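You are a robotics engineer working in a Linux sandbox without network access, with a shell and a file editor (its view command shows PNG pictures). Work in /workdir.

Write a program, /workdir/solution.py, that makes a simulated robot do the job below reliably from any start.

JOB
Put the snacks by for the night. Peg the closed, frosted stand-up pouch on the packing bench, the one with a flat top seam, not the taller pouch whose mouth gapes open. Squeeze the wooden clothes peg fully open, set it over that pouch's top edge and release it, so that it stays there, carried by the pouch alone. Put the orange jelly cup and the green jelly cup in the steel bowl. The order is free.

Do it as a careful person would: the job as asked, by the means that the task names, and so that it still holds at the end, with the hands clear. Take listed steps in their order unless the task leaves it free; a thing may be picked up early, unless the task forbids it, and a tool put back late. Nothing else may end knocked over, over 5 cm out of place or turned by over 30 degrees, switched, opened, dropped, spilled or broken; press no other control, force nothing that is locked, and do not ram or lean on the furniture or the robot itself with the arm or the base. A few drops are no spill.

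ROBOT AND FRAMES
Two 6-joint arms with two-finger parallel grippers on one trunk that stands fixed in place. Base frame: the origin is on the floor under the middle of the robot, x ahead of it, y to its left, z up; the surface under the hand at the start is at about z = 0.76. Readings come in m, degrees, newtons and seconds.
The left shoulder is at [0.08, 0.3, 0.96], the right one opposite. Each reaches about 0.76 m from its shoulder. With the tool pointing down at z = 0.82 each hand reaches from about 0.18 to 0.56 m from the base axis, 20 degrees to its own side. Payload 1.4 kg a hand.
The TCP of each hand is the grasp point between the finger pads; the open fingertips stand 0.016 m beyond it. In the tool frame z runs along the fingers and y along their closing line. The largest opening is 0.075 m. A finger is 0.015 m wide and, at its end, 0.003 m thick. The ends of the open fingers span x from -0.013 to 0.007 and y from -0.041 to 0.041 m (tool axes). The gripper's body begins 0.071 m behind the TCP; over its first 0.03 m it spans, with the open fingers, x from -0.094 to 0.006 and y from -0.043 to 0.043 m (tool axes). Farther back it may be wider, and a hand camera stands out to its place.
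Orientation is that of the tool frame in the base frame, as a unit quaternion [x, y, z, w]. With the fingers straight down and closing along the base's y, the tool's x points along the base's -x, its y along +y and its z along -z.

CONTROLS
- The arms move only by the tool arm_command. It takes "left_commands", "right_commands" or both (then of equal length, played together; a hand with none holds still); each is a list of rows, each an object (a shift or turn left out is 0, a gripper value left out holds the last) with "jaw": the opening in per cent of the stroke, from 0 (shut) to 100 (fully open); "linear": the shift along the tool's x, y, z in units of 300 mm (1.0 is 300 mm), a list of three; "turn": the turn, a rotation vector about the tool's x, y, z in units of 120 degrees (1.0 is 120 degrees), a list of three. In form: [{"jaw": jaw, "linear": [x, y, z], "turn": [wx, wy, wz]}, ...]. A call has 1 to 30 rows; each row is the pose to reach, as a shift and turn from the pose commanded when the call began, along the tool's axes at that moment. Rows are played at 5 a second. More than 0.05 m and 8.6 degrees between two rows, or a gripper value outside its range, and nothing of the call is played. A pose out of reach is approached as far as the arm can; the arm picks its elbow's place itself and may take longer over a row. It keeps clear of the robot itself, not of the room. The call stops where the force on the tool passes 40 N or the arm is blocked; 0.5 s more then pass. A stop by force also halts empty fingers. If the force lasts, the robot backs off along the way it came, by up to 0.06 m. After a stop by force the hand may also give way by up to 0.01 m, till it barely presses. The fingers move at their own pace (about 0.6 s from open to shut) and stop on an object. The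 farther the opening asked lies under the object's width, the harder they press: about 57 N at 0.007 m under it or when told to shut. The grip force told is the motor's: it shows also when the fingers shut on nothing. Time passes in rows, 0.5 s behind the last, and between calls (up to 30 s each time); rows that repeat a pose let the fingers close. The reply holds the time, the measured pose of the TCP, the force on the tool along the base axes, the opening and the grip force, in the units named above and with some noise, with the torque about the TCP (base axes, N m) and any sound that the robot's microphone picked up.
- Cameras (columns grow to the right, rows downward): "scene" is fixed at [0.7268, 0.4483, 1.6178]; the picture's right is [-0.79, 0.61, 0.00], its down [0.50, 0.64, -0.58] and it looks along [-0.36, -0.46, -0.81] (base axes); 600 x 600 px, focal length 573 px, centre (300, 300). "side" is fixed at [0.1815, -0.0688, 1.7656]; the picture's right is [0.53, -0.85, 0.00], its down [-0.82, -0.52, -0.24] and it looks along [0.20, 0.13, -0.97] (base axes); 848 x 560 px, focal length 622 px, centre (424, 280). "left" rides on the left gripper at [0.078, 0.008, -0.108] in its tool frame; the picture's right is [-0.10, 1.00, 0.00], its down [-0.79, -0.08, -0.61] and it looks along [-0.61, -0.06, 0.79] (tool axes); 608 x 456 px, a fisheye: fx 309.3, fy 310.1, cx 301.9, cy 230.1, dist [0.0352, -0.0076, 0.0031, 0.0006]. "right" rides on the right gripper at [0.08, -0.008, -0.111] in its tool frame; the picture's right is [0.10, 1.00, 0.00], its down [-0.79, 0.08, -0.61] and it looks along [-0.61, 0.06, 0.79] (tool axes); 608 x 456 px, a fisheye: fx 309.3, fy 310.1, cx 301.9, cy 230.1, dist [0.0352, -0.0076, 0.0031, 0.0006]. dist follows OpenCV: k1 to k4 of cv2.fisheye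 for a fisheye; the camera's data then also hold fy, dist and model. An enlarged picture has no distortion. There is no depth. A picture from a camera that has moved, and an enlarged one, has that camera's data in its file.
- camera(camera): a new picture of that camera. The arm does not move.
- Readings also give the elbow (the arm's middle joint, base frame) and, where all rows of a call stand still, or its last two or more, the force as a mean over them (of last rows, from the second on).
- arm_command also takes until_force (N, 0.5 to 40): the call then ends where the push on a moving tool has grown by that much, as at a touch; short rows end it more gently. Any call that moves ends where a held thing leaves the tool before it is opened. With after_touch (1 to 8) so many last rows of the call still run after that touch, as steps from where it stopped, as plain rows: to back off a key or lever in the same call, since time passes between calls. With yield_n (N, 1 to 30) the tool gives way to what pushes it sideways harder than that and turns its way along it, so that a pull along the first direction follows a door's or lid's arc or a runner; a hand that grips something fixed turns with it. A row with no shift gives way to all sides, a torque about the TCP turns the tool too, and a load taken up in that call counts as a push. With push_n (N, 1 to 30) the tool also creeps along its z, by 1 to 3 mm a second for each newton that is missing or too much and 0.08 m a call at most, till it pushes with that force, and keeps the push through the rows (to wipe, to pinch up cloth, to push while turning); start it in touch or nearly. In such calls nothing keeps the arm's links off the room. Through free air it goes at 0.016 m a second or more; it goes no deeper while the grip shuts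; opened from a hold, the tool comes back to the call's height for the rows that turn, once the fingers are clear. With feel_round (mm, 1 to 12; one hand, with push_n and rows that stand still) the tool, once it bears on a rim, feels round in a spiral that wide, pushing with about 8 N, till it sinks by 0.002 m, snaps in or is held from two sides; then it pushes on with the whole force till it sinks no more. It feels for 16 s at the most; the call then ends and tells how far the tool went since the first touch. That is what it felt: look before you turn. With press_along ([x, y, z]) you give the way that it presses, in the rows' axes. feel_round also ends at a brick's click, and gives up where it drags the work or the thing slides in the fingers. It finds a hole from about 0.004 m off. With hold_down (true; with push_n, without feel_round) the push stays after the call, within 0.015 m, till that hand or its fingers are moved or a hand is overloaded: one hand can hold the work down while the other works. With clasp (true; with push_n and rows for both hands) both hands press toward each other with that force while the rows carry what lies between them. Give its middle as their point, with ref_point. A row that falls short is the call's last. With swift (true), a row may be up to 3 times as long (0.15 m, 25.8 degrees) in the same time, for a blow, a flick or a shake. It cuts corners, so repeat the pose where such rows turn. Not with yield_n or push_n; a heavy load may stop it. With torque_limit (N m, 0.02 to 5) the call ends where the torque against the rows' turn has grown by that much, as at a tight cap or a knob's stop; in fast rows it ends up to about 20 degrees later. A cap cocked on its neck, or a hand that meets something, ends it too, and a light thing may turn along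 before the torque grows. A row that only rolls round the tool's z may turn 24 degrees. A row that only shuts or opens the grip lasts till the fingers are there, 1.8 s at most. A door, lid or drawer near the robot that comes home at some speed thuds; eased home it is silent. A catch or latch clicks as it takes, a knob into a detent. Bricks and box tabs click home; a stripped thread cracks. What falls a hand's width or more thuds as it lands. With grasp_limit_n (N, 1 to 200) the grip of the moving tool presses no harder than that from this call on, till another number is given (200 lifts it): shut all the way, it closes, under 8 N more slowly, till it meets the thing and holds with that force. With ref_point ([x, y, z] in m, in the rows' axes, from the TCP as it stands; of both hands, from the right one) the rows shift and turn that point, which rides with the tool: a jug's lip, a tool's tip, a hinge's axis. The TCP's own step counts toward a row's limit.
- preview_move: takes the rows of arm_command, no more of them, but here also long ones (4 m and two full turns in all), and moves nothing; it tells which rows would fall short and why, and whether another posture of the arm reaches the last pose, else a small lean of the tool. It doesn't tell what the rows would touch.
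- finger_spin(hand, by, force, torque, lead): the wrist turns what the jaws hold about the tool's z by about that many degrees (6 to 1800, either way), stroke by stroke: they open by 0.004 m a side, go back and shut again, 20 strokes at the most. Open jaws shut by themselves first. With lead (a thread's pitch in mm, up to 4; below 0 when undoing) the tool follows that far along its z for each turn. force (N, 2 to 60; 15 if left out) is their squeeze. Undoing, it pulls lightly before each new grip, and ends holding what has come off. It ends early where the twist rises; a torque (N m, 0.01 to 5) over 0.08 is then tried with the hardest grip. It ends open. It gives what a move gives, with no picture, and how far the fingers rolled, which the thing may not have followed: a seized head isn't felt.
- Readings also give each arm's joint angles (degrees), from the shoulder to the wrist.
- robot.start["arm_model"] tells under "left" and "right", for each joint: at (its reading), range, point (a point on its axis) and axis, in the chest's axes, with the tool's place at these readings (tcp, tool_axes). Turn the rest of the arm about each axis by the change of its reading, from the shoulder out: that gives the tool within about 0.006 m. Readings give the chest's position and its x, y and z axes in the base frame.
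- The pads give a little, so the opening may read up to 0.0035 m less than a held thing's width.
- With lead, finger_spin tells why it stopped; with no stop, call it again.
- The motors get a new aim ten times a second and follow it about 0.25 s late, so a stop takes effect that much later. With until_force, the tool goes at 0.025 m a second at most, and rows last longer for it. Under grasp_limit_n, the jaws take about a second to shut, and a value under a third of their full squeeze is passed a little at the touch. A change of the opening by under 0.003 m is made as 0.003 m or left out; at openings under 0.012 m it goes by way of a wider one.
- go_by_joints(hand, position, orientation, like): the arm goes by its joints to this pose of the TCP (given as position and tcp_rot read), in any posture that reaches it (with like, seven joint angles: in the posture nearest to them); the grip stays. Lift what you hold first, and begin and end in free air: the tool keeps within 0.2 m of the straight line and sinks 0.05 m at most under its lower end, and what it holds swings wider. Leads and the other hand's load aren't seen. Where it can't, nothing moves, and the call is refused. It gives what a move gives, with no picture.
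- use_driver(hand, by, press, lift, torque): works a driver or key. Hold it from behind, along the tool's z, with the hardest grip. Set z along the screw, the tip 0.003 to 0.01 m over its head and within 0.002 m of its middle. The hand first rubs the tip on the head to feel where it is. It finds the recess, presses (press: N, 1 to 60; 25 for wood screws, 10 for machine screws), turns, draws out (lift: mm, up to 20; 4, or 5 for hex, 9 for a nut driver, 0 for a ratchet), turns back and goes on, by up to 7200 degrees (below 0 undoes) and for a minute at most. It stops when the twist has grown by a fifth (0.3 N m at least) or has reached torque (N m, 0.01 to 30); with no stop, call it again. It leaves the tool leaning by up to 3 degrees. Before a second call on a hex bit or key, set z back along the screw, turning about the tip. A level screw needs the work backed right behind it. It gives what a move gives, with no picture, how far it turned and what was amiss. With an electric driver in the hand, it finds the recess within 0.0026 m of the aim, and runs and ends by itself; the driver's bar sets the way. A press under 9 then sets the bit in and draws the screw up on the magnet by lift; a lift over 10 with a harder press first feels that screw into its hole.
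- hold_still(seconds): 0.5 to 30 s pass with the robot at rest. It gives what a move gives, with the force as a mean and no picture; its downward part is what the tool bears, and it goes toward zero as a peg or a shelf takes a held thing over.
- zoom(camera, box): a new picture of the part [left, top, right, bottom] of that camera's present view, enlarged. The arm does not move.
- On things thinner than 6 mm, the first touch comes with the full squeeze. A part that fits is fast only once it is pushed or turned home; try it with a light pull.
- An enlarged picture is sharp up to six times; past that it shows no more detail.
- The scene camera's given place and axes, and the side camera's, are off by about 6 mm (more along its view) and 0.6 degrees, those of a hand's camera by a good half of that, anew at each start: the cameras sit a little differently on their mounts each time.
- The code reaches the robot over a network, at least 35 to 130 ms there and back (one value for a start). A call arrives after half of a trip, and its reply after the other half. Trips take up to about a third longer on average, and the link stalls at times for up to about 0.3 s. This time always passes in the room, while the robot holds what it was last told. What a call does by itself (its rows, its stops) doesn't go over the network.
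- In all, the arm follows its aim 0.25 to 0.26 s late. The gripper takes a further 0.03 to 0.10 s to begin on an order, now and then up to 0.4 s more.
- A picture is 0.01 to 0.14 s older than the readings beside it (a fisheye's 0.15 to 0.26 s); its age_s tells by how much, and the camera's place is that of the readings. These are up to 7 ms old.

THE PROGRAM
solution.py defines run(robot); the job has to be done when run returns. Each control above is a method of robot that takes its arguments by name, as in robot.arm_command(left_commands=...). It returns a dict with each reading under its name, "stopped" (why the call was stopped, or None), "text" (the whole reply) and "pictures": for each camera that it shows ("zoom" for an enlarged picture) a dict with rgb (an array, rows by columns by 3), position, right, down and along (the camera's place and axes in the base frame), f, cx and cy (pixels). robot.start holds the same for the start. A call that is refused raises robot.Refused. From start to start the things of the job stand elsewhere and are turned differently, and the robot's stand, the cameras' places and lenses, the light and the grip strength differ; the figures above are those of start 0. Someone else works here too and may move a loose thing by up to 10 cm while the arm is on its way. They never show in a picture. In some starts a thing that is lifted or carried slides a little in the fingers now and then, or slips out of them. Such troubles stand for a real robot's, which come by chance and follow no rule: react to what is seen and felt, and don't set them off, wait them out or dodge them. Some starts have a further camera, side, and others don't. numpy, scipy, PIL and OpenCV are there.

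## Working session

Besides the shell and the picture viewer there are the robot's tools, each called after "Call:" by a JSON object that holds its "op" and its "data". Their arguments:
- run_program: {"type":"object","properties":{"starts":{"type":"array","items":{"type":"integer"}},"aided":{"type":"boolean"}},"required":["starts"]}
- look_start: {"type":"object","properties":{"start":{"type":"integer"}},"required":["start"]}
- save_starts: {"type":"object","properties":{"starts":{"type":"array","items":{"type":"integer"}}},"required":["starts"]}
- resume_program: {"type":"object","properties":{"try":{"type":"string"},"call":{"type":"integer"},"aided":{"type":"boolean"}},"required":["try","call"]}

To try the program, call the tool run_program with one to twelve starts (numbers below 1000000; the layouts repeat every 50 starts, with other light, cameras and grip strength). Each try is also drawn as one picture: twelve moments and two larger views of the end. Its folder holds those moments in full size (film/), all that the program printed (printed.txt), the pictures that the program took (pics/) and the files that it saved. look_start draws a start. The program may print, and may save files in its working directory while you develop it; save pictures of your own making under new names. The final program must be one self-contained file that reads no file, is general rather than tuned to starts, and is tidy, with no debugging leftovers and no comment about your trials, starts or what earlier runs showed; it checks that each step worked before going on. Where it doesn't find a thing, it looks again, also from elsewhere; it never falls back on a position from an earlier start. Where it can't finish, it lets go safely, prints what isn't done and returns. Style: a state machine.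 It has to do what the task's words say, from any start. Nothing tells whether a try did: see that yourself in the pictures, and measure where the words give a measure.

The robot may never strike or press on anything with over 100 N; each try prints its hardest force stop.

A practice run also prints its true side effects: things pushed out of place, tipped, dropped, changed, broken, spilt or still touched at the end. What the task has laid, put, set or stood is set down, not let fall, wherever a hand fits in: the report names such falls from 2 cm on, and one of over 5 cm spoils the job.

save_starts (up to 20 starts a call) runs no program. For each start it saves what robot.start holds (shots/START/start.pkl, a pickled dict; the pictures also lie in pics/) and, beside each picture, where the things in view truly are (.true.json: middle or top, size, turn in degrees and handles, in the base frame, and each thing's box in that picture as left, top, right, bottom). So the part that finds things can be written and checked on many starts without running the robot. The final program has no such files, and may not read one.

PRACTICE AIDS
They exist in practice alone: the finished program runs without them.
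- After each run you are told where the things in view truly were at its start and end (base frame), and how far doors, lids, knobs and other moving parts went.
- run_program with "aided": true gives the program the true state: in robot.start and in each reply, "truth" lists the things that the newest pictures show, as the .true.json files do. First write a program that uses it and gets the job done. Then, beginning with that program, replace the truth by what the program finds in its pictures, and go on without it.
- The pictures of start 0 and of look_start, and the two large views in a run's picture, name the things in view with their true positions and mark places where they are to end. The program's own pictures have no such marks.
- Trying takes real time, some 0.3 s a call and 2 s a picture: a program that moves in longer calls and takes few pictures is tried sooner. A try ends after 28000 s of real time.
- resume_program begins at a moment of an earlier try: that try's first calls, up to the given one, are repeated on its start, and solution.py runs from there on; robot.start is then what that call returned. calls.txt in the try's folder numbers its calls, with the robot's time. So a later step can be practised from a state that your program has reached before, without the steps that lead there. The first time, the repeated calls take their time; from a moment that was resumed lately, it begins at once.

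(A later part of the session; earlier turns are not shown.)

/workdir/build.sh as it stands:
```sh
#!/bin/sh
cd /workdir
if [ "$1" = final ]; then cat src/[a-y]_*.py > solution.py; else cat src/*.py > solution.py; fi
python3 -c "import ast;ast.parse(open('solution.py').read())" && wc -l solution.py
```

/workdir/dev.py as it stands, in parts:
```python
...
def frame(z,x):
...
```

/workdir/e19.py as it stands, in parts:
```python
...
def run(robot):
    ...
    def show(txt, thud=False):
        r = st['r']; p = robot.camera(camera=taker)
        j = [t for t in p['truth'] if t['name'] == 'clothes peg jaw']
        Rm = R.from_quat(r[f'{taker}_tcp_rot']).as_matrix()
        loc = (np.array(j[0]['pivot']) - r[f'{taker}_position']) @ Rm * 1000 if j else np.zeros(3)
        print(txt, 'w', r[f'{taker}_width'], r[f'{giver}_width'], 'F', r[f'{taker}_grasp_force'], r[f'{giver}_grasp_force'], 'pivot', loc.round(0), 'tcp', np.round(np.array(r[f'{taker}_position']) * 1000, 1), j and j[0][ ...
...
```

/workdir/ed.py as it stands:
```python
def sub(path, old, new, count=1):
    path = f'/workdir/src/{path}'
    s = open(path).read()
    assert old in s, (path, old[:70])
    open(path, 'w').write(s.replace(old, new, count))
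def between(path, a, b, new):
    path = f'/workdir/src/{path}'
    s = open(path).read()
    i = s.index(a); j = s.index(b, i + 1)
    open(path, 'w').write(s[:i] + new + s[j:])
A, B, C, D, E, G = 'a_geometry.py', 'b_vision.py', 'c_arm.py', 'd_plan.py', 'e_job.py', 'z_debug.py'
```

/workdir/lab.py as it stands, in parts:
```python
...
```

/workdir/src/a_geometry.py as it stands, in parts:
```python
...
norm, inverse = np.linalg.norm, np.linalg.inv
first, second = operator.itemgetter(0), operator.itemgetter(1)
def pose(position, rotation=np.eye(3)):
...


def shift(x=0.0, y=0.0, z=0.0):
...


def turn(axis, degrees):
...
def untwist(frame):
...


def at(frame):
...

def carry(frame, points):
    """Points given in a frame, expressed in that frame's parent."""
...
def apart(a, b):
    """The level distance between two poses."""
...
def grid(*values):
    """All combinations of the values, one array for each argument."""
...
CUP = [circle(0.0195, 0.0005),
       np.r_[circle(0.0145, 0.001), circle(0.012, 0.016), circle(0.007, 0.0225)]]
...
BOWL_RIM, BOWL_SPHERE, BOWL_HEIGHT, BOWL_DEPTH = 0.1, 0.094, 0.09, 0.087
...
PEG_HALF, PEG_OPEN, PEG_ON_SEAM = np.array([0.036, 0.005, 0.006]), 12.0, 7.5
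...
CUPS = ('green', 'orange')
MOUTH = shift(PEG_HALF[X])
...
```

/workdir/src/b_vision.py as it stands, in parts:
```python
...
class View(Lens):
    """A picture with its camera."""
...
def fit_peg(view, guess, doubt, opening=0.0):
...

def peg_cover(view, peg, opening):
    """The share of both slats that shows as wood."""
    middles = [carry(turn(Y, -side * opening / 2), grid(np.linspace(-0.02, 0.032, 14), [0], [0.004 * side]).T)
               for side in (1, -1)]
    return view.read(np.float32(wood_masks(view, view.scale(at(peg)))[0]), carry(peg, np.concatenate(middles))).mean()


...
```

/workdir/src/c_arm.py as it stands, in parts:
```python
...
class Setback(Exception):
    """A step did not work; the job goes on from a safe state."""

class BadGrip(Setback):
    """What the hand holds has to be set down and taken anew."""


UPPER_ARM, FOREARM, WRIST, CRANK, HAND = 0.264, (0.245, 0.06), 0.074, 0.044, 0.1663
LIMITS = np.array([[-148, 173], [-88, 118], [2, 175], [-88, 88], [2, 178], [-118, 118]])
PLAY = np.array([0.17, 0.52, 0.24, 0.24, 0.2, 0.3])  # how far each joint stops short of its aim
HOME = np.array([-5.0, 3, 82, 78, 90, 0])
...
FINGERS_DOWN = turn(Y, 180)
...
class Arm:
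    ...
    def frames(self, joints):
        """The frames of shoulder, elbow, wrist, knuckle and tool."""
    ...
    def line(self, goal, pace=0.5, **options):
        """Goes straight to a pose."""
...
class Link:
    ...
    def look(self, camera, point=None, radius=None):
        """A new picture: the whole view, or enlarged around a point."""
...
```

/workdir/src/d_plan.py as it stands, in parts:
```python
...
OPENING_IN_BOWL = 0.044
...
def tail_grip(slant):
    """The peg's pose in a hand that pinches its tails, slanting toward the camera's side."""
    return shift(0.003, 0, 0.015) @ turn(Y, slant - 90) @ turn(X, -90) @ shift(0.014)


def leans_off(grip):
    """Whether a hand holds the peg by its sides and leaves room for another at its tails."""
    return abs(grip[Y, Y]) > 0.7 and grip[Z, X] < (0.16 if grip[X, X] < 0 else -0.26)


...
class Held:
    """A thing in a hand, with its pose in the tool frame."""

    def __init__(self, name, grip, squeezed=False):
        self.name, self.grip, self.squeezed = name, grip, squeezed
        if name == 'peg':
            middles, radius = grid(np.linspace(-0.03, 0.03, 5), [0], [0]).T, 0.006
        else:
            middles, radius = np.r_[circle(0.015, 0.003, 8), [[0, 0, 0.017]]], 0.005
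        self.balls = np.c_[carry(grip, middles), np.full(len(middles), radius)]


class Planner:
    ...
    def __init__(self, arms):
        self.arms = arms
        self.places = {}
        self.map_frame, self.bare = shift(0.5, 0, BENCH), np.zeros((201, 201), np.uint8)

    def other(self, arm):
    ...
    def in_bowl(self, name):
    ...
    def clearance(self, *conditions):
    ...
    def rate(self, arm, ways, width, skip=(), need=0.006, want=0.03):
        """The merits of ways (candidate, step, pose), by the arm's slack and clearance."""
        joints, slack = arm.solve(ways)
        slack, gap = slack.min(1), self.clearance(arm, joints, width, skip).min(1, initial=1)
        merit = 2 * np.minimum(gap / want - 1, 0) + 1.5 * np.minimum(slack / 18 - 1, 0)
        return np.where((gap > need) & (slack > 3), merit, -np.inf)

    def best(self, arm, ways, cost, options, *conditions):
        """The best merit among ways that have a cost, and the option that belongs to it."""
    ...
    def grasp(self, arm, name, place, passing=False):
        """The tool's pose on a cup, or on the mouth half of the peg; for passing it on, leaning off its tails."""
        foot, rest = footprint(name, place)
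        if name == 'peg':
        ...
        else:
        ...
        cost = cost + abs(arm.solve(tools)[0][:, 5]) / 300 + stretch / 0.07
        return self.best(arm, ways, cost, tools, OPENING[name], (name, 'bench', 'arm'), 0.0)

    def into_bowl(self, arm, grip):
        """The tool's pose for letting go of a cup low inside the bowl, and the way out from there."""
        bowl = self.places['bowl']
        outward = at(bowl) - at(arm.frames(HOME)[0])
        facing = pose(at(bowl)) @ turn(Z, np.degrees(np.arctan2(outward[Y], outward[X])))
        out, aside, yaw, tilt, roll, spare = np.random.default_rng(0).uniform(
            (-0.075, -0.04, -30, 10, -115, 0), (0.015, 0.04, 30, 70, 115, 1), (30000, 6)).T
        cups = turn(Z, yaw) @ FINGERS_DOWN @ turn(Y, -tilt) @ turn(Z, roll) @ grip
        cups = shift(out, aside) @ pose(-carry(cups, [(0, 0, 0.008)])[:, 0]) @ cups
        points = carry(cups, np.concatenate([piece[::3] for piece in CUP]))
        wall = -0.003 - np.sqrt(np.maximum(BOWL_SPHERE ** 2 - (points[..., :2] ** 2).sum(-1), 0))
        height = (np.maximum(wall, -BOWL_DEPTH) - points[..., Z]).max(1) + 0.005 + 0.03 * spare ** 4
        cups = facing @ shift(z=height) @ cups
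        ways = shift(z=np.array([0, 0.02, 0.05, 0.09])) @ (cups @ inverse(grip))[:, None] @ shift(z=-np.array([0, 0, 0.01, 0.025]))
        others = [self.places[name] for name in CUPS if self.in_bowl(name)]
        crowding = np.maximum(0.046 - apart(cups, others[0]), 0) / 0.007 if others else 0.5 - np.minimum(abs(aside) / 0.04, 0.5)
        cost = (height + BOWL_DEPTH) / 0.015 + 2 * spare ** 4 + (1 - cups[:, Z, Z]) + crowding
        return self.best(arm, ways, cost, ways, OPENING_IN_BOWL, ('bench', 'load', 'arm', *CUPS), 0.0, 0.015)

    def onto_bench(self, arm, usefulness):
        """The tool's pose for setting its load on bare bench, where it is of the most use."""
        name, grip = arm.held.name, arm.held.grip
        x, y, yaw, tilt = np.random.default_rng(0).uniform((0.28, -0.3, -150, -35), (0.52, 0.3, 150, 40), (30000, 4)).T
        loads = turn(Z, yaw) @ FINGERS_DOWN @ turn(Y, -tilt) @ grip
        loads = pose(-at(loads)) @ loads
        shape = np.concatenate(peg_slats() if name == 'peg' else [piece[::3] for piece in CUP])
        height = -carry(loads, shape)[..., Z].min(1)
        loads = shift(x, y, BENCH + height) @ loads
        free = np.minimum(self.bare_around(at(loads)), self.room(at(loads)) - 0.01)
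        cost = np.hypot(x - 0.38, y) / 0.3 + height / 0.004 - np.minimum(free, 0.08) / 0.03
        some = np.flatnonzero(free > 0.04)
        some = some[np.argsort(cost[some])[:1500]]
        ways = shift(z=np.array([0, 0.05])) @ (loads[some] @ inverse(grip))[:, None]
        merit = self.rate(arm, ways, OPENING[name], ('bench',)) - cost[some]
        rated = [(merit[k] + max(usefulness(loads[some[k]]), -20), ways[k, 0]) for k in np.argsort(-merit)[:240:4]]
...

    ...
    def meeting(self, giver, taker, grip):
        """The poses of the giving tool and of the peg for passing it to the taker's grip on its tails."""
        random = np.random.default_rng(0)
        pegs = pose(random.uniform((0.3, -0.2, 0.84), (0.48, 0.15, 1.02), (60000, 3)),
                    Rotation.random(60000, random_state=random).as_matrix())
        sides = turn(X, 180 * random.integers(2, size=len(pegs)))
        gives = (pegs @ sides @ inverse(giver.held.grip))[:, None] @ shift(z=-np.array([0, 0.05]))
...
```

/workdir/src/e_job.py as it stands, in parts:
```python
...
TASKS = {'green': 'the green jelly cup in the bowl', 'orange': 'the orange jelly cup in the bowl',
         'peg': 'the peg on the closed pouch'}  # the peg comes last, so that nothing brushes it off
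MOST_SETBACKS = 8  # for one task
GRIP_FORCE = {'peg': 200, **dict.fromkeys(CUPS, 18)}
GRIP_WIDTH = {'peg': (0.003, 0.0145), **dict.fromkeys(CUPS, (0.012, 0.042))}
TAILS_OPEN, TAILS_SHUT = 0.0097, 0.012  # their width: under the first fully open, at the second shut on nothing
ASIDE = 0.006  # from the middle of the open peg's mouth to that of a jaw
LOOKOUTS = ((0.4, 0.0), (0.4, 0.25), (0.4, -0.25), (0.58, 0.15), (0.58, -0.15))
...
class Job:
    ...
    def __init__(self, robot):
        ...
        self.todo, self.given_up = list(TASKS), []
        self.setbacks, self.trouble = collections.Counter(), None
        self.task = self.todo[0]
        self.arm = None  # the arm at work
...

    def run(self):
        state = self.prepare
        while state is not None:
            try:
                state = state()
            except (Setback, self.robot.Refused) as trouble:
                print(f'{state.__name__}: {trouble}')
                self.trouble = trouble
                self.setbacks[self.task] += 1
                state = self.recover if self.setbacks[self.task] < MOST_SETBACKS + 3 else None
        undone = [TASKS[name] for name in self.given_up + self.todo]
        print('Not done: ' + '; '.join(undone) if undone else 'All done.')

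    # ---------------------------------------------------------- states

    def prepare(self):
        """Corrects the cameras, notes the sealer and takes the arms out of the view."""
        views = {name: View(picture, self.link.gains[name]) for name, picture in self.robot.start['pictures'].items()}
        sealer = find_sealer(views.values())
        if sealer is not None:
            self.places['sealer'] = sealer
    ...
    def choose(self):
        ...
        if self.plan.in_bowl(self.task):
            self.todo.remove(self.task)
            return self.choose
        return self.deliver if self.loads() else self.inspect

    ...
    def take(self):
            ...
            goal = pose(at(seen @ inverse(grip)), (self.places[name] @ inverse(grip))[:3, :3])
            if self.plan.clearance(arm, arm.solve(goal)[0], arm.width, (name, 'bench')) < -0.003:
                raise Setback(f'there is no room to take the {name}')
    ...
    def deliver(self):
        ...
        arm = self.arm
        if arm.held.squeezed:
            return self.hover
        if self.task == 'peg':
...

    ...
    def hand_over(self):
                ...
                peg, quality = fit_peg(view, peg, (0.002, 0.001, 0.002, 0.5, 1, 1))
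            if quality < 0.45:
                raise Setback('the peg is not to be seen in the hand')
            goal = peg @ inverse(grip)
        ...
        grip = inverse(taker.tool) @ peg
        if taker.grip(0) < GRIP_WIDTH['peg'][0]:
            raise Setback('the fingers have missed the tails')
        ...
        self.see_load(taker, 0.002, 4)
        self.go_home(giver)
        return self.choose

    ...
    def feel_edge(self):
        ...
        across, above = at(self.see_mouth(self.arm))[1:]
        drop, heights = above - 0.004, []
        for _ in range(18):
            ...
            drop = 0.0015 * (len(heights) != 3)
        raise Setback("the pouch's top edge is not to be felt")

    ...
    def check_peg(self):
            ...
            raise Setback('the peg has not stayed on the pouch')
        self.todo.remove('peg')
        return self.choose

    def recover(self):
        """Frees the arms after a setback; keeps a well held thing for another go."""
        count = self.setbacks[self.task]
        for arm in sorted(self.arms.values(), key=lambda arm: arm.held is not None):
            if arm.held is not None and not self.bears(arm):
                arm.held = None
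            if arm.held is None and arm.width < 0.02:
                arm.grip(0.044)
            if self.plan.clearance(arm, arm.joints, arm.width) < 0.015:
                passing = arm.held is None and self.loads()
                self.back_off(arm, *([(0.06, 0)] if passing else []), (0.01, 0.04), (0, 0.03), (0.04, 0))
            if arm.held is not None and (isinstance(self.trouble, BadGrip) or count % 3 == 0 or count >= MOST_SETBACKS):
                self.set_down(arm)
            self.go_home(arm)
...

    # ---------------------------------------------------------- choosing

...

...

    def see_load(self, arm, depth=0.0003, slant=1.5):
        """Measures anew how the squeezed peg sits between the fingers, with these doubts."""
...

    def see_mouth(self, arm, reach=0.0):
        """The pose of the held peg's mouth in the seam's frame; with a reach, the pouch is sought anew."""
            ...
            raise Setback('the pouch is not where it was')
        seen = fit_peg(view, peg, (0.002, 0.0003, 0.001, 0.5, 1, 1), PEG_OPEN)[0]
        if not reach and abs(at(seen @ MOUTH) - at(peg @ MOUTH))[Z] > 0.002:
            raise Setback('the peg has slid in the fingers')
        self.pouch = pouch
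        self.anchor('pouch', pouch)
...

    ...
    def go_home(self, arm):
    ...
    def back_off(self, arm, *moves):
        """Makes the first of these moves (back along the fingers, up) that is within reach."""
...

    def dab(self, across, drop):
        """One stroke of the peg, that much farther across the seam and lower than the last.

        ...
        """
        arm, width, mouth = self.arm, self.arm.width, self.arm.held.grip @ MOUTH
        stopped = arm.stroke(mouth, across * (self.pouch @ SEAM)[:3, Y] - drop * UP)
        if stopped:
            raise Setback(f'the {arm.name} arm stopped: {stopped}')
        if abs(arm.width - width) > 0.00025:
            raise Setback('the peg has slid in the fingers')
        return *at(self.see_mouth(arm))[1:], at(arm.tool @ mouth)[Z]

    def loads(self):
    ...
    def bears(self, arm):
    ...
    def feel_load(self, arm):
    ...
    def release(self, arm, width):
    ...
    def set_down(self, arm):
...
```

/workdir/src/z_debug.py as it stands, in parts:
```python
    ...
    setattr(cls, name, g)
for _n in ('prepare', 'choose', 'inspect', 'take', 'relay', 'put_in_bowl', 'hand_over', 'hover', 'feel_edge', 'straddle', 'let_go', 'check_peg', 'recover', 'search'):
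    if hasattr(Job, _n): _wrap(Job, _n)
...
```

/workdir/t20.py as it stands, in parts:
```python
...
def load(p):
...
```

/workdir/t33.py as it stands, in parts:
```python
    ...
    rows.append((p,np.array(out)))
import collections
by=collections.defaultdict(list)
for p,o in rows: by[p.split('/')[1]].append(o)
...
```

Call:
{"op": "resume_program", "data": {"try": "059_start4", "call": 44, "aided": true}}

```text
start 4: the program ran to its end; ended at 66 s after 14 calls; force stops 0; side effects: peg is still touched; peg jaw is still touched; picture: runs/065_start4/film.png
truly, at the start (base frame, m): clothes peg jaw middle [0.404, -0.055, 0.769], turned to -0.0 degrees (shut 0.0, open 12.0); clothes peg middle [0.402, -0.06, 0.763], turned 71.0 degrees; green wafer roll pouch middle [0.537, 0.041, 0.84], turned -139.0 degrees; jelly cup middle [0.416, 0.087, 0.771], turned -106.0 degrees; steel mixing bowl middle [0.702, -0.278, 0.805], turned -27.0 degrees; jelly cup middle [0.507, -0.241, 0.771], turned 6.0 degrees; memo pad middle [0.629, 0.23, 0.764], turned -110.0 degrees; sealer timer dial middle [0.611, -0.465, 0.791], turned to 0.0 degrees (shut 0.0, open 240.0); clear wrapper middle [0.671, 0.261, 0.76], its own corners [[0.638, 0.299, 0.76], [0.63, 0.23, 0.76], [0.705, 0.222, 0.76], [0.712, 0.291, 0.76]], 100% lying open; sealer arm middle [0.763, -0.47, 0.902], turned to -0.0 degrees (shut 0.0, open 20.0); heat sealer middle [0.78, -0.47, 0.809], turned -90.0 degrees; tea carton flap middle [0.777, 0.112, 0.768], turned to 52.0 degrees (shut 0.0, open 88.0)
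truly, at the end (base frame, m): clothes peg jaw middle [0.387, -0.007, 0.916], turned to 12.0 degrees (shut 0.0, open 12.0); clothes peg middle [0.392, -0.013, 0.912], turned 128.0 degrees; green wafer roll pouch middle [0.537, 0.041, 0.84], turned -139.0 degrees; jelly cup middle [0.416, 0.087, 0.771], turned -106.0 degrees; steel mixing bowl middle [0.702, -0.278, 0.805], turned -27.0 degrees; jelly cup middle [0.507, -0.241, 0.771], turned 6.0 degrees; memo pad middle [0.629, 0.23, 0.764], turned -110.0 degrees; clear wrapper middle [0.671, 0.261, 0.76], its own corners [[0.638, 0.299, 0.76], [0.63, 0.23, 0.76], [0.705, 0.222, 0.76], [0.712, 0.291, 0.76]], 100% lying open; tea carton flap middle [0.777, 0.112, 0.768], turned to 52.0 degrees (shut 0.0, open 88.0)
truly, parts that move: clothes peg jaw turns from 0 (shut) to 12 (open) degrees: -0 at the start, -0 to 12 on the way, 12 at the end; sealer timer dial turns from 0 (shut) to 240 (open) degrees: 0 at the start, 0 to 0 on the way, 0 at the end; sealer arm turns from 0 (shut) to 20 (open) degrees: -0 at the start, -0 to -0 on the way, -0 at the end; tea carton flap turns from 0 (shut) to 88 (open) degrees: 52 at the start, 52 to 52 on the way, 52 at the end
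start w 0.0263 0.009 F 0.0 51.1 pivot [10. -0. 33.] tcp [397.5 -43.1 930.8] -0.0 
m,6,-5 w 0.0263 0.009 F 0.0 51.1 pivot [ 5.  0. 36.] tcp [392.5 -46.5 929.5] -0.0 
right 0.0 10.0 w 0.0112 0.009 F 16.8 51.2 pivot [ 3. -1. 35.] tcp [390.8 -46.4 930.2] 0.4 
left 0.03 200.0 w 0.0101 0.0302 F 11.3 0.1 pivot [ 4. -2. 35.] tcp [390.8 -46.5 930.3] 4.0 
right 0.0 200.0 w 0.0073 0.0302 F 40.1 0.1 pivot [ 3. -2. 38.] tcp [390.4 -46.6 930. ] 12.0 THUD
right 0.0 6.0 w 0.0073 0.0302 F 40.6 0.1 pivot [ 3. -2. 38.] tcp [390.4 -46.7 930. ] 12.0 
right 0.0 200.0 w 0.0073 0.0302 F 40.2 0.0 pivot [ 3. -2. 38.] tcp [390.4 -46.7 930. ] 12.0
```

```bash
cd /workdir; cat > t34.py <<'E'
from t20 import *
import glob
def angles(g):
    slant=np.degrees(np.arctan2(g[X,X],g[Z,X]))
    r=untwist(inverse(tail_grip(slant))@g)[3:]
    return slant,r[0],r[1]
for run in sys.argv[1:]:
  print(run);prev=None
  for p in sorted(glob.glob(f'runs/{run}/fit*.pkl'))[:150]:
    d=pickle.load(open(p,'rb'))
    if d['f']!='fit_peg' or len(d['a'])<3 or d['a'][2]!=12: continue
    v=View(d['data'],d['gain']);v.frame=d['frame'];T=d['tool']
    old=inverse(T)@d['out'][0]
    g=inverse(T)@d['a'][0] if prev is None else prev
    slant,roll,yaw=angles(g)
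    o,q=fit_peg(v,T@g,(0.002,0.002 if prev is None else 0.0003,0.0015,2,3,4 if prev is None else 2),PEG_OPEN)
    n=inverse(T)@o
    if prev is None: prev=n
    print(p[-7:-4],'old q%.2f'%d['out'][1],at(old@MOUTH)*1000,np.round(angles(old),1),'| new q%.2f'%q,at(n@MOUTH)*1000,np.round(angles(n),1),'cover %.2f'%peg_cover(v,o,12))
E
python3 t34.py 059_start0 059_start16 | cut -c1-130; python3 t34.py 059_start4 | head -24 | cut -c1-130
```

```text
059_start0
028 old q0.92 [30.867 -3.659 58.841] [35.2  1.   1.7] | new q0.95 [32.264 -3.447 55.078] [39.1  1.3  1.6] cover 1.00
033 old q0.41 [31.961 -2.26  57.991] [37.  -1.8  0.3] | new q0.81 [33.721 -2.457 54.547] [ 40.9 -10.4   1.3] cover 1.00
059_start16
061 old q0.95 [35.181 -1.353 55.627] [32.2  0.1  1.9] | new q0.95 [35.061 -1.357 56.427] [33.1 -0.9  1.8] cover 1.00
066 old q0.96 [37.941 -1.39  53.996] [37.1  0.5  1.8] | new q0.97 [38.171 -1.403 54.032] [39.2  0.7  1.7] cover 1.00
068 old q0.99 [38.086 -1.392 53.794] [37.4  0.6  1.8] | new q0.99 [37.958 -1.43  54.462] [38.4  0.4  1.7] cover 1.00
069 old q0.97 [38.23  -1.315 53.826] [37.7  0.8  1.4] | new q0.96 [37.556 -1.46  55.956] [36.6  0.6  1.4] cover 1.00
071 old q0.96 [38.392 -1.302 53.457] [38.2  1.6  1.5] | new q0.96 [37.676 -1.422 55.757] [36.9  0.9  1.4] cover 1.00
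072 old q0.97 [38.254 -0.88  53.305] [38.3  0.8  1.3] | new q0.96 [37.984 -0.948 54.289] [38.6  0.9  1.2] cover 1.00
074 old q0.98 [38.122 -1.028 54.075] [37.7  1.7  1.4] | new q0.96 [37.279 -1.14  56.65 ] [35.7  0.5  1.3] cover 1.00
076 old q1.00 [38.264 -0.934 53.902] [38.   1.   1.3] | new q0.99 [37.357 -1.106 56.76 ] [35.6  0.2  1.3] cover 1.00
078 old q0.99 [38.626 -1.066 53.695] [38.4  1.2  1.3] | new q0.98 [38.404 -1.107 54.534] [38.9  1.1  1.2] cover 1.00
080 old q0.99 [38.061 -0.864 53.537] [38.   1.1  1.1] | new q0.96 [37.139 -1.017 56.218] [35.7  0.4  1. ] cover 1.00
082 old q0.99 [37.999 -0.467 53.891] [37.7  1.   1.1] | new q0.97 [37.065 -0.617 56.559] [35.4  0.2  1.1] cover 1.00
084 old q0.99 [38.343 -0.973 53.316] [38.7  1.3  1.2] | new q0.98 [37.542 -1.11  55.627] [36.9  0.9  1.1] cover 1.00
086 old q1.00 [38.383 -0.741 54.03 ] [38.   0.8  1.2] | new q0.97 [37.727 -0.846 56.103] [36.8  0.2  1.1] cover 1.00
088 old q0.98 [38.503 -0.765 54.207] [37.9  0.9  1.2] | new q0.97 [37.585 -0.934 56.877] [35.8 -0.1  1.2] cover 1.00
090 old q0.98 [38.405 -0.828 53.949] [38.2  1.   1.1] | new q0.96 [37.398 -1.004 56.985] [35.4 -0.   1.1] cover 1.00
092 old q0.98 [38.193 -0.887 53.942] [37.9  1.1  1.2] | new q0.96 [37.495 -1.004 56.061] [36.4  0.7  1.1] cover 1.00
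094 old q0.98 [38.368 -0.697 53.858] [38.2  1.2  1.2] | new q0.98 [37.354 -0.918 57.048] [35.3  0.5  1.2] cover 1.00
096 old q0.98 [38.296 -0.707 54.465] [37.5  1.2  1.1] | new q0.97 [37.395 -0.88  57.349] [35.2  0.4  1.1] cover 1.00
098 old q0.99 [38.519 -0.923 54.125] [38.  1.  1.] | new q0.98 [37.639 -1.075 56.71 ] [35.8  0.4  1. ] cover 1.00
100 old q0.97 [38.801 -0.962 54.349] [38.1  0.8  1.1] | new q0.96 [38.116 -1.086 56.47 ] [36.8  0.   1.1] cover 1.00
102 old q0.98 [38.64  -0.799 54.01 ] [38.2  1.   1.1] | new q0.97 [37.99  -0.925 56.074] [37.   0.4  1.1] cover 1.00
104 old q1.00 [39.191 -0.845 53.32 ] [39.4  1.   1.2] | new q0.98 [39.02  -0.893 54.126] [40.1  0.8  1.1] cover 1.00
106 old q0.97 [39.839 -1.075 54.058] [39.3  0.5  1.2] | new q0.98 [39.684 -1.146 54.799] [40.3 -0.1  1.2] cover 1.00
108 old q0.96 [40.006 -1.095 53.819] [39.8  0.7  1.3] | new q0.91 [36.193 -1.369 57.169] [34.  -0.3  1.5] cover 1.00
110 old q0.97 [39.814 -0.888 52.741] [40.4  0.8  1.3] | new q0.92 [36.093 -1.24  56.007] [34.8 -0.1  1.6] cover 1.00
112 old q0.98 [39.955 -0.994 53.699] [39.6  0.2  1.3] | new q0.91 [35.753 -1.357 57.546] [33.  -1.2  1.6] cover 1.00
059_start4
030 old q0.99 [40.031 -0.437 60.375] [42.4 -1.2  0.3] | new q0.96 [40.249 -0.438 59.115] [42.1 -2.9  0.3] cover 1.00
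035 old q0.69 [42.497  0.599 62.907] [42.4  0.6  0.5] | new q0.66 [43.163  0.693 59.16 ] [45.1 -4.   0.2] cover 1.00
037 old q0.68 [42.602  0.478 62.849] [42.5  0.9  0.7] | new q0.67 [43.425  0.632 61.032] [43.7 -5.8  0.3] cover 1.00
038 old q0.88 [42.031  0.245 62.851] [41.9  0.5  0.4] | new q0.89 [43.035  0.076 58.585] [45.7 -1.   0.6] cover 1.00
040 old q0.78 [42.11   0.192 62.924] [41.8  0.9  0.5] | new q0.77 [42.175  0.171 62.243] [41.   0.8  0.4] cover 1.00
041 old q0.93 [42.336  0.559 62.675] [42.4  0.6  0.5] | new q0.93 [43.043  0.416 59.835] [44.4  0.2  0.6] cover 1.00
043 old q0.93 [42.431  0.564 62.636] [42.5  0.9  0.4] | new q0.92 [42.878  0.402 59.911] [44.  -0.6  0.6] cover 1.00
045 old q0.93 [42.398  0.639 62.994] [41.9  1.   0.5] | new q0.93 [42.525  0.586 61.542] [42.   0.9  0.4] cover 1.00
047 old q0.79 [42.283  0.46  63.246] [41.6  1.1  0.3] | new q0.80 [42.082  0.369 62.47 ] [40.5  0.9  0.4] cover 1.00
049 old q0.93 [42.364  0.065 62.306] [42.7  0.9  0.7] | new q0.92 [42.646  0.002 60.24 ] [43.6 -0.7  0.7] cover 1.00
051 old q0.94 [44.717  0.456 62.828] [44.3  1.2  0.3] | new q0.94 [45.574  0.317 59.299] [47.9  0.6  0.4] cover 1.00
053 old q0.92 [45.242  0.643 62.473] [45.2  1.1  0.2] | new q0.87 [44.762  0.562 61.194] [44.8  0.6  0.2] cover 1.00
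055 old q0.92 [44.861  0.693 62.887] [44.3  1.   0.2] | new q0.88 [44.12   0.623 61.249] [44.   0.9  0.2] cover 1.00
057 old q0.93 [44.782  0.457 63.076] [44.1  0.9  0.4] | new q0.87 [45.207  0.767 60.639] [45.8 -4.7 -0.1] cover 1.00
059 old q0.92 [44.911  0.468 63.381] [43.9  1.1  0.2] | new q0.92 [45.399  0.397 61.465] [45.3  1.   0.2] cover 1.00
064 old q0.73 [43.964  0.668 63.4  ] [43.2  0.9 -0. ] | new q0.78 [45.173  0.332 62.443] [44.   3.   0.4] cover 1.00
066 old q0.78 [45.348  0.185 63.458] [44.3  2.2  0.6] | new q0.63 [43.198  0.383 60.243] [44.2 -0.6  0.2] cover 1.00
067 old q0.84 [45.666  0.155 61.973] [46.3  1.3  0.8] | new q0.65 [42.383  0.376 60.751] [42.9 -1.8  0.6] cover 1.00
069 old q0.82 [46.139  0.097 61.671] [46.9  2.   0.9] | new q0.68 [43.192  0.312 57.405] [47.2 -3.9  0.5] cover 0.93
070 old q0.78 [50.066  0.2   60.706] [51.6  1.5  0.9] | new q0.81 [47.712  0.183 62.897] [46.1  3.7  0.8] cover 1.00
072 old q0.85 [51.463  0.139 59.176] [54.   2.5  0.9] | new q0.75 [44.783  0.548 62.009] [44.1  1.6  0.4] cover 1.00
074 old q0.91 [48.949  0.066 59.24 ] [52.2  1.8  0.9] | new q0.75 [41.851  0.82  60.989] [41.8 -1.1  0. ] cover 1.00
076 old q0.86 [51.132  0.148 60.407] [52.3  2.3  1.1] | new q0.83 [45.168  0.836 62.919] [43.6 -8.1  0. ] cover 1.00
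```

```bash
cd /workdir; sed -i "s/p = robot.camera(camera=taker)/p = robot.zoom(camera=taker, box=[210, 50, 400, 240])/" e19.py; cp e19.py solution.py; echo "left t,0,14 t,0,200 t,0,6 t,0,200" > mode.txt; python3 - <<'E'
import pickle
d=pickle.load(open('/workdir/runs/059_start0/fit028.pkl','rb'))
import numpy as np
P=(np.linalg.inv(d['tool'])@d['out'][0])[:3,3]-[0.078,0.008,-0.108]
x,y,z=P@[-0.1,1,0],P@[-0.79,-0.08,-0.61],P@[-0.61,-0.06,0.79];print(302+309*x/z,230+310*np.arctan(y/z))
E
```

```text
294.25975042806635 170.32032204746392
```

```bash
cd /workdir; sed -i "s/box=\[210, 50, 400, 240\]/box=[205, 80, 385, 260]/" e19.py; cp e19.py solution.py
```

```text
(no output)
```

Call:
{"op": "resume_program", "data": {"try": "059_start0", "call": 52, "aided": true}}

```text
start 0: the program ran to its end; ended at 80 s after 10 calls; force stops 0; side effects: peg is still touched; peg jaw is still touched; picture: runs/066_start0/film.png
truly, at the start (base frame, m): clothes peg jaw middle [0.34, 0.041, 0.769], turned to -0.0 degrees (shut 0.0, open 12.0); clothes peg middle [0.34, 0.036, 0.763], turned 86.0 degrees; green wafer roll pouch middle [0.479, 0.111, 0.84], turned -2.0 degrees; jelly cup middle [0.464, 0.33, 0.771], turned -63.0 degrees; steel mixing bowl middle [0.628, -0.046, 0.805], turned 6.0 degrees; jelly cup middle [0.389, -0.115, 0.771], turned -42.0 degrees; sealer timer dial middle [0.561, -0.365, 0.791], turned to 0.0 degrees (shut 0.0, open 240.0); memo pad middle [0.579, 0.33, 0.764], turned -110.0 degrees; clear wrapper middle [0.621, 0.361, 0.76], its own corners [[0.588, 0.399, 0.76], [0.58, 0.33, 0.76], [0.655, 0.322, 0.76], [0.662, 0.391, 0.76]], 100% lying open; sealer arm middle [0.713, -0.37, 0.902], turned to -0.0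 degrees (shut 0.0, open 20.0); heat sealer middle [0.73, -0.37, 0.809], turned -90.0 degrees; tea carton flap middle [0.727, 0.212, 0.768], turned to 52.0 degrees (shut 0.0, open 88.0); foil tea packet middle [0.795, 0.217, 0.77], turned 94.0 degrees; tea carton middle [0.793, 0.217, 0.772], turned 94.0 degrees
truly, at the end (base frame, m): clothes peg jaw middle [0.363, -0.185, 0.909], turned to 12.0 degrees (shut 0.0, open 12.0); clothes peg middle [0.367, -0.178, 0.908], turned -140.0 degrees; green wafer roll pouch middle [0.479, 0.111, 0.84], turned -2.0 degrees; jelly cup middle [0.464, 0.33, 0.771], turned -63.0 degrees; steel mixing bowl middle [0.628, -0.046, 0.805], turned 6.0 degrees; jelly cup middle [0.389, -0.115, 0.771], turned -42.0 degrees; sealer timer dial middle [0.561, -0.365, 0.791], turned to 0.0 degrees (shut 0.0, open 240.0); sealer arm middle [0.713, -0.37, 0.902], turned to -0.0 degrees (shut 0.0, open 20.0); heat sealer middle [0.73, -0.37, 0.809], turned -90.0 degrees
truly, parts that move: clothes peg jaw turns from 0 (shut) to 12 (open) degrees: -0 at the start, -0 to 12 on the way, 12 at the end; sealer timer dial turns from 0 (shut) to 240 (open) degrees: 0 at the start, 0 to 0 on the way, 0 at the end; sealer arm turns from 0 (shut) to 20 (open) degrees: -0 at the start, -0 to -0 on the way, -0 at the end; tea carton flap turns from 0 (shut) to 88 (open) degrees: 52 at the start, 52 to 52 on the way, 52 at the end
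start w 0.008 0.0302 F 57.1 0.1 pivot [18.  3. 23.] tcp [ 380.7 -172.7  933.9] 12.0 
left 0.0 14.0 w 0.009 0.0302 F 17.4 0.0 pivot [18.  3. 23.] tcp [ 380.6 -172.7  934. ] 9.9 
left 0.0 200.0 w 0.008 0.0302 F 56.7 0.1 pivot [18.  4. 23.] tcp [ 380.6 -172.8  934. ] 12.0 
left 0.0 6.0 w 0.011 0.0302 F 9.1 0.0 pivot [18.  4. 22.] tcp [ 380.5 -172.9  934. ] 1.4 
left 0.0 200.0 w 0.0077 0.0302 F 56.3 0.1 pivot [18.  4. 22.] tcp [ 380.6 -172.8  934. ] 12.0 THUD
```

```bash
cd /workdir; r=$(ls -d runs/066*); ls $r/pics/*.png | tail -5; python3 - <<'E'
import cv2,glob,numpy as np
fs=sorted(glob.glob('/workdir/runs/066*/pics/*zoom*.png'))[-5:]
cv2.imwrite('/workdir/v/m.png',np.hstack([cv2.imread(f)[:,170:440] for f in fs]))
E
```

```text
runs/066_start0/pics/067_zoom.png
runs/066_start0/pics/069_zoom.png
runs/066_start0/pics/071_zoom.png
runs/066_start0/pics/073_zoom.png
runs/066_start0/pics/076_zoom.png
```

View /workdir/v/m.png

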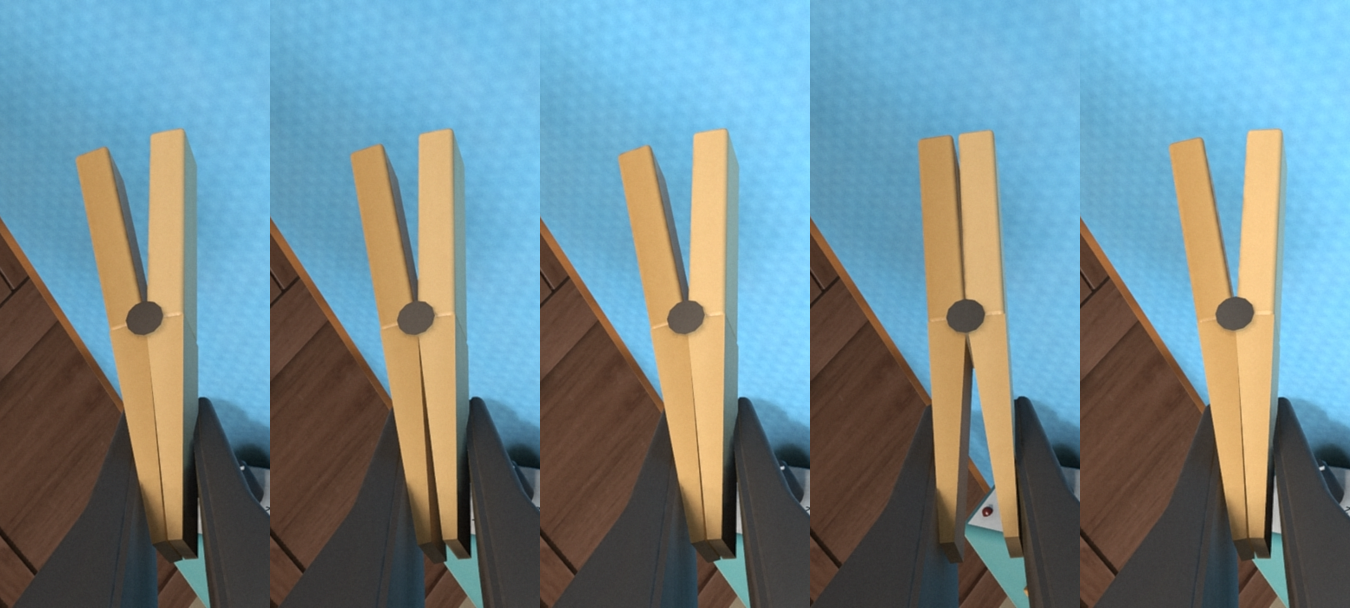

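```bash
cd /workdir; cat > p1.py <<'E'
from ed import *
# bound and give-up
sub(E, "MOST_SETBACKS = 8  # for one task\n", "MOST_STEPS = 70  # states passed for one task\n")
sub(E, "TAILS_OPEN, TAILS_SHUT = 0.0097, 0.012  # their width: under the first fully open, at the second shut on nothing\n",
"""TAILS_SHUT = 0.012  # the width over the peg's tails with nothing in its mouth
TAILS_OPEN = 0.0063, 0.0097  # the same fully open: pinched near their ends, and near the hinge
TAILS_TAPER = 0.21
""")
sub(E, "        self.setbacks, self.trouble = collections.Counter(), None\n", "        self.steps, self.setbacks, self.trouble = 0, 0, None\n")
between(E, "    def run(self):", "    # ---------------------------------------------------------- states", '''    def run(self):
        state = self.prepare
        while state is not None and self.steps < MOST_STEPS + 4:
            self.steps += 1
            try:
                state = state() if self.steps < MOST_STEPS else self.give_up()
            except Slide:
                state = self.hover
            except (Setback, self.robot.Refused) as trouble:
                print(f'{state.__name__}: {trouble}')
                self.trouble, state = trouble, self.recover
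        undone = [TASKS[name] for name in self.given_up + self.todo]
        print('Not done: ' + '; '.join(undone) if undone else 'All done.')

    def next_task(self):
        self.todo.pop(0)
        self.steps = self.setbacks = 0
        return self.choose

''')
sub(E, """            self.todo.remove(self.task)
            return self.choose
        return self.deliver if""", """            return self.next_task()
        return self.deliver if""")
sub(E, """        self.todo.remove('peg')
        return self.choose
""", """        return self.next_task()
""")
between(E, "    def recover(self):", "    # ---------------------------------------------------------- choosing", '''    def recover(self):
        """Frees the arms after a setback; mostly keeps a well held thing for another go."""
        self.setbacks += 1
        self.free_arms(keep=self.setbacks % 4 and not isinstance(self.trouble, BadGrip))
        return self.choose

    def give_up(self):
        """Sets down what is held and leaves the task undone."""
        self.free_arms(keep=False)
        self.given_up.append(self.task)
        return self.next_task()

''')
sub(E, "    def dab(self, across, drop):", '''    def free_arms(self, keep):
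        """Takes both arms out of the way, the empty one first."""
        for arm in sorted(self.arms.values(), key=lambda arm: arm.held is not None):
            if arm.held is not None and not self.bears(arm):
                arm.held = None
            if arm.held is None and arm.width < 0.02:
                arm.grip(0.044)
            if self.plan.clearance(arm, arm.joints, arm.width) < 0.015:
                passing = arm.held is None and self.loads()
                self.back_off(arm, *([(0.06, 0)] if passing else []), (0.01, 0.04), (0, 0.03), (0.04, 0))
            if arm.held is not None and not keep:
                self.set_down(arm)
            self.go_home(arm)

    def dab(self, across, drop):''')
sub(E, """        arm, width, mouth = self.arm, self.arm.width, self.arm.held.grip @ MOUTH
""", """        arm, mouth = self.arm, self.arm.held.grip @ MOUTH
""")
sub(E, """        if abs(arm.width - width) > 0.00025:
            raise Setback('the peg has slid in the fingers')
""", """        if abs(arm.width - arm.held.pinch) > 0.00035:
            self.back_off(arm, (0, 0.03))
            raise Slide
""")
sub(C, '''class BadGrip(Setback):
    """What the hand holds has to be set down and taken anew."""
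''', '''class BadGrip(Setback):
    """What the hand holds has to be set down and taken anew."""


class Slide(Exception):
    """The open peg has slid between the fingers and has to be measured anew."""
''')
sub(D, '''    """A thing in a hand, with its pose in the tool frame."""

    def __init__(self, name, grip, squeezed=False):
        self.name, self.grip, self.squeezed = name, grip, squeezed
''', '''    """A thing in a hand, with its pose in the tool frame; for the open peg also the width over its tails."""

    def __init__(self, name, grip, pinch=None):
        self.name, self.grip, self.pinch = name, grip, pinch
''')
sub(E, "        if arm.held.squeezed:\n", "        if arm.held.pinch:\n")
sub(E, """            if quality < 0.45:
                raise Setback('the peg is not to be seen in the hand')""", """            if quality < 0.45 or peg_cover(view, peg, 0, 0.004) < 0.6:
                raise Setback('the peg is not to be seen in the hand')""")
between(E, "        if taker.grip(0) < GRIP_WIDTH['peg'][0]:", "        self.go_home(giver)", '''        if not TAILS_OPEN[0] < taker.grip(0) < GRIP_WIDTH['peg'][1]:
            raise Setback('the fingers have not got the tails well')
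        self.release(giver, 0.03)
        taker.grip(0, 4)  # the peg shuts and lies flat on the pads
        self.arm, taker.held = taker, Held('peg', grip, taker.grip(0))
        giver.line(giver.tool @ shift(z=-0.05))
        self.see_load(taker, 0.002, 4)
''')
between(E, "    def see_load(self", "    def see_mouth(self", '''    def see_load(self, arm, depth=0.0005, slant=1.5):
        """Measures anew how the open peg sits between the fingers, with these doubts."""
        self.feel_load(arm)
        if arm.width > TAILS_OPEN[1]:
            raise BadGrip('the peg is not fully open')
        grip = arm.held.grip @ shift((arm.held.pinch - arm.width) / TAILS_TAPER)
        guess = arm.tool @ pose(at(grip) * [1, 0, 1], tail_grip(np.degrees(np.arctan2(grip[X, X], grip[Z, X])))[:3, :3])
        view = self.link.look(arm.name, at(guess), 0.055)
        peg, quality = fit_peg(view, guess, (0.003, depth, 0.0008, 1, 1.2, slant), PEG_OPEN)
        arm.held = Held('peg', inverse(arm.tool) @ peg if quality > 0.45 else grip, arm.width)

''')
between(E, "        seen = fit_peg(view, peg, (0.002, 0.0003, 0.001", "        self.pouch = pouch", "")
between(E, "        drop, heights = above - 0.004, []", '        raise Setback("the pouch\'s top edge', '''        drop, heights = above - 0.004, np.zeros(0)
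        for _ in range(18):
            seen, above, height = self.dab(ASIDE - across, drop)
            across, heights = (ASIDE + seen) / 2, np.r_[heights, height]
            lowest = heights[heights < heights.min() + 0.0006]
            if above < -0.007:
                break
            if len(lowest) >= 4 and above < 0.006:
                self.edge = np.median(lowest)
                return self.straddle
            drop = 0.0015 * (len(lowest) != 3 or height not in lowest)
''')
sub(B, '''def peg_cover(view, peg, opening):
    """The share of both slats that shows as wood."""
    middles = [carry(turn(Y, -side * opening / 2), grid(np.linspace(-0.02, 0.032, 14), [0], [0.004 * side]).T)''',
'''def peg_cover(view, peg, opening, up_to=0.032):
    """The share of both slats that shows as wood, from the tails up to that far beyond the hinge."""
    middles = [carry(turn(Y, -side * opening / 2), grid(np.linspace(-0.02, up_to, 14), [0], [0.004 * side]).T)''')
sub(D, "shift(0.003, 0, 0.015) @ turn(Y, slant - 90) @ turn(X, -90) @ shift(0.014)", "shift(z=0.015) @ turn(Y, slant - 90) @ turn(X, -90) @ shift(0.0165)")
sub(D, '''    """Whether a hand holds the peg by its sides and leaves room for another at its tails."""
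    return abs(grip[Y, Y]) > 0.7 and grip[Z, X]''', '''    """Whether a hand that holds the peg leaves room for another at its tails."""
    return grip[Z, X]''')
# planner
sub(D, "        self.places = {}\n", "        self.places = {}\n        self.random = np.random.default_rng(0)\n")
sub(D, "        merit = 2 * np.minimum(gap / want - 1, 0) + 1.5", "        merit = 2 * np.minimum(gap / want - 1, 0) + 400 * np.minimum(gap, 0) + 1.5")
sub(D, "(name, 'bench', 'arm'), 0.0)", "(name, 'bench', 'arm'), -0.008)")
sub(E, "(name, 'bench')) < -0.003:", "(name, 'bench')) < -0.012:")
sub(D, "np.random.default_rng(0).uniform((0.28", "self.random.uniform((0.28")
sub(D, """        random = np.random.default_rng(0)
        pegs = pose(random.uniform((0.3, -0.2, 0.84), (0.48, 0.15, 1.02), (60000, 3)),
                    Rotation.random(60000, random_state=random).as_matrix())
        sides = turn(X, 180 * random.integers(2, size=len(pegs)))""", """        pegs = pose(self.random.uniform((0.3, -0.2, 0.84), (0.48, 0.15, 1.02), (60000, 3)),
                    Rotation.from_quat(self.random.normal(size=(60000, 4))).as_matrix())
        sides = turn(X, 180 * self.random.integers(2, size=len(pegs)))""")
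between(D, "    def into_bowl(self", "    def onto_bench(self", '''    def into_bowl(self, arm, grip):
        """The tool's pose for letting go of a cup low inside the bowl, and the way out from there."""
        middle, half = np.array([(-0.03, 0, 0, 40, 0, 0), (0.045, 0.04, 30, 30, 115, 1)])
        found = -np.inf, None
        for spread, count in ((1, 20000), (0.3, 4000), (0.3, 4000), (0.1, 2000)):
            draws = middle + spread * half * self.random.uniform(-1, 1, (count, 6))
            ways, cost = self.bowl_ways(arm, grip, *draws.T)
            merit, k = self.best(arm, ways, cost, range(count), OPENING_IN_BOWL, ('bench', 'load', 'arm', *CUPS), 0.0, 0.015)
            if merit > found[0]:
                found, middle = (merit, ways[k]), draws[k]
        return found

    def bowl_ways(self, arm, grip, out, aside, yaw, tilt, roll, spare):
        """Ways out of the bowl for a cup held just above its wall, and their costs."""
        bowl = self.places['bowl']
        outward = at(bowl) - at(arm.frames(HOME)[0])
        facing = pose(at(bowl)) @ turn(Z, np.degrees(np.arctan2(outward[Y], outward[X])))
        cups = turn(Z, yaw) @ FINGERS_DOWN @ turn(Y, -tilt) @ turn(Z, roll) @ grip
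        cups = shift(out, aside) @ pose(-carry(cups, [(0, 0, 0.008)])[:, 0]) @ cups
        points = carry(cups, np.concatenate([piece[::3] for piece in CUP]))
        wall = -0.003 - np.sqrt(np.maximum(BOWL_SPHERE ** 2 - (points[..., :2] ** 2).sum(-1), 0))
        fall = 0.07 * spare ** 4
        height = (np.maximum(wall, -BOWL_DEPTH) - points[..., Z]).max(1) + 0.005 + fall
        cups = facing @ shift(z=height) @ cups
        ups, backs = np.array([(0, 0.02, 0.05, 0.09), (0, 0, 0.01, 0.025)])
        ways = shift(z=ups) @ (cups @ inverse(grip))[:, None] @ shift(z=-backs)
        others = [self.places[name] for name in CUPS if self.in_bowl(name)]
        if others:
            crowding = np.maximum(0.046 - apart(cups, others[0]), 0) / 0.007
        else:
            crowding = np.maximum(0.5 - abs(aside) / 0.04, 0)
        return ways, (height + BOWL_DEPTH + fall) / 0.015 + (1 - cups[:, Z, Z]) + crowding

''')
sub(A, "import collections\n", "")
sub(G, "'recover', 'search')", "'recover', 'give_up', 'search')")
E
python3 p1.py && ./build.sh && cat t17.py lab.py t12.py | head -80
```

```text
1672 solution.py
from t12 import *
class R: Refused = KeyError
for s in range(20):
    L, P = setup(s); t0 = time.time()
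    J = Job.__new__(Job); J.plan, J.places, J.arms = P, P.places, L.arms
    o = f'{s:2}'
    for c in CUPS:
        J.task = c; a, t = J.choose_grasp(); g = inverse(t) @ P.places[c]; a.held = Held(c, g); del P.places[c]
        m, w = P.into_bowl(a, g); o += f' {c[0]}:{a.name[0]} {m:.1f}'
        if a is not J.bowl_arm() and m < -2.5:
            m, t = P.onto_bench(a, lambda p: J.direct_grasp(p)[1]); P.places[c] = settle(c, t @ g); a.held = None
            a, t = J.choose_grasp(); g = inverse(t) @ P.places[c]; a.held = Held(c, g); del P.places[c]
            m, w = P.into_bowl(a, g); o += f' relay>{a.name[0]} {m:.1f}'
        a.held = None
        if w is not None:
            cp = w[0] @ g; o += f'(h{(at(cp @ shift(z=.008))[Z] - .771) * 1000:.0f} t{np.degrees(np.arccos(cp[2, 2])):.0f})'; P.places[c] = settle(c, cp)
    J.task = 'peg'; J.choose_taker(); o += f' | {J.taker.name[0]}{J.slant}'; p0 = P.places['peg']
    for roll in (0, 90):
        P.places['peg'] = settle('peg', p0 @ turn(X, roll))
        for k in range(3):
            a, t = J.choose_grasp(); g = inverse(t) @ P.places['peg']; a.held = Held('peg', g); del P.places['peg']
            if a is not J.taker and leans_off(g):
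                try: p = P.meeting(a, J.taker, tail_grip(J.slant))[1]; o += f' meet z{at(p)[2]:.2f}'
                except Setback: o += ' NO MEET'
                a.held = None; break
            m, t = P.onto_bench(a, lambda p: J.direct_grasp(p)[1]); P.places['peg'] = settle('peg', t @ g); a.held = None; o += f' relay({a.name[0]})'
        o += ' |'
    print(o, round(time.time() - t0, 1))
import pickle,time,sys,json,glob,os
for f in sorted(glob.glob('/workdir/src/[a-y]_*.py')): exec(compile(open(f).read(),f,'exec'))
from truth import things
from show import load
from mont import mont
np.set_printoptions(precision=3,suppress=True,linewidth=200)
def start(s): return pickle.load(open(f'/workdir/shots/{s}/start.pkl','rb'))
def bgr(v): return np.ascontiguousarray((v.rgb[...,::-1]*255).astype(np.uint8))
def dots(im,v,P,col=(0,0,255),r=1):
    for u in v.project(P): cv2.circle(im,np.int32(np.round(u*8)),r*8,col,-1,cv2.LINE_AA,3)
    return im
def label(im,t,y=14):
    for col,th in(((0,0,0),3),((0,255,255),1)):cv2.putText(im,t,(4,y),0,0.5,col,th)
    return im
def crop(im,v,p,rad,size=300):
    u=v.project(p);r=rad*v.scale(p);return cv2.warpAffine(im,np.array([[size/2/r,0,size/2-u[0]*size/2/r],[0,size/2/r,size/2-u[1]*size/2/r]]),(size,size),flags=cv2.INTER_AREA)
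from lab import *
def setup(s):
    class R: pass
    R.start=start(s);L=Link(R);P=Planner(L.arms);T=things(s);cups=sorted(T['jelly cup'],key=lambda t:t['centre'][1])
    tf=lambda t,z:shift(*t['centre'][:2],z)@turn(Z,t['yaw'])
    P.places=dict(green=tf(cups[0],BENCH),orange=tf(cups[1],BENCH),peg=tf(T['clothes peg'][0],BENCH+.006),pouch=tf(T['green wafer roll pouch'][0],BENCH+ROLLS_HEIGHT),bowl=tf(T['steel mixing bowl'][0],.85),sealer=shift(*T['heat sealer'][0]['centre'][:2],.8))
    P.map_bench(View(R.start['pictures']['scene'],L.gains['scene']))
    L.readings=dict(L.readings)
    for n,a in L.arms.items():
        t=a.frames(HOME)[-1];L.readings[n+'_position']=at(t);L.readings[n+'_tcp_rot']=Rotation.from_matrix(t[:3,:3]).as_quat()
    return L,P
if __name__=='__main__':
  for s in range(20):
    L,P=setup(s);t0=time.time();o=f'{s:2} '
    for c in CUPS:
        o+=c[0]+':'
        for a in L.arms.values():
            m,t=P.grasp(a,c);o+=f'{m:5.1f}'
            if np.isfinite(m):
                g=inverse(t)@P.places[c];a.held=Held(c,g);m2,w=P.into_bowl(a,g);a.held=None
                o+=f'/{m2:4.1f}'
                if np.isfinite(m2): cp=w[0]@g;o+=f'(h{(at(cp@shift(z=.008))[Z]-.771)*1000:.0f} t{np.degrees(np.arccos(cp[2,2])):.0f})'
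    for c in CUPS: del P.places[c]
    o+=' | peg'+''.join(f'{P.grasp(a,"peg")[0]:5.1f}' for a in L.arms.values())+' |'

    print(o,round(time.time()-t0,1))
```

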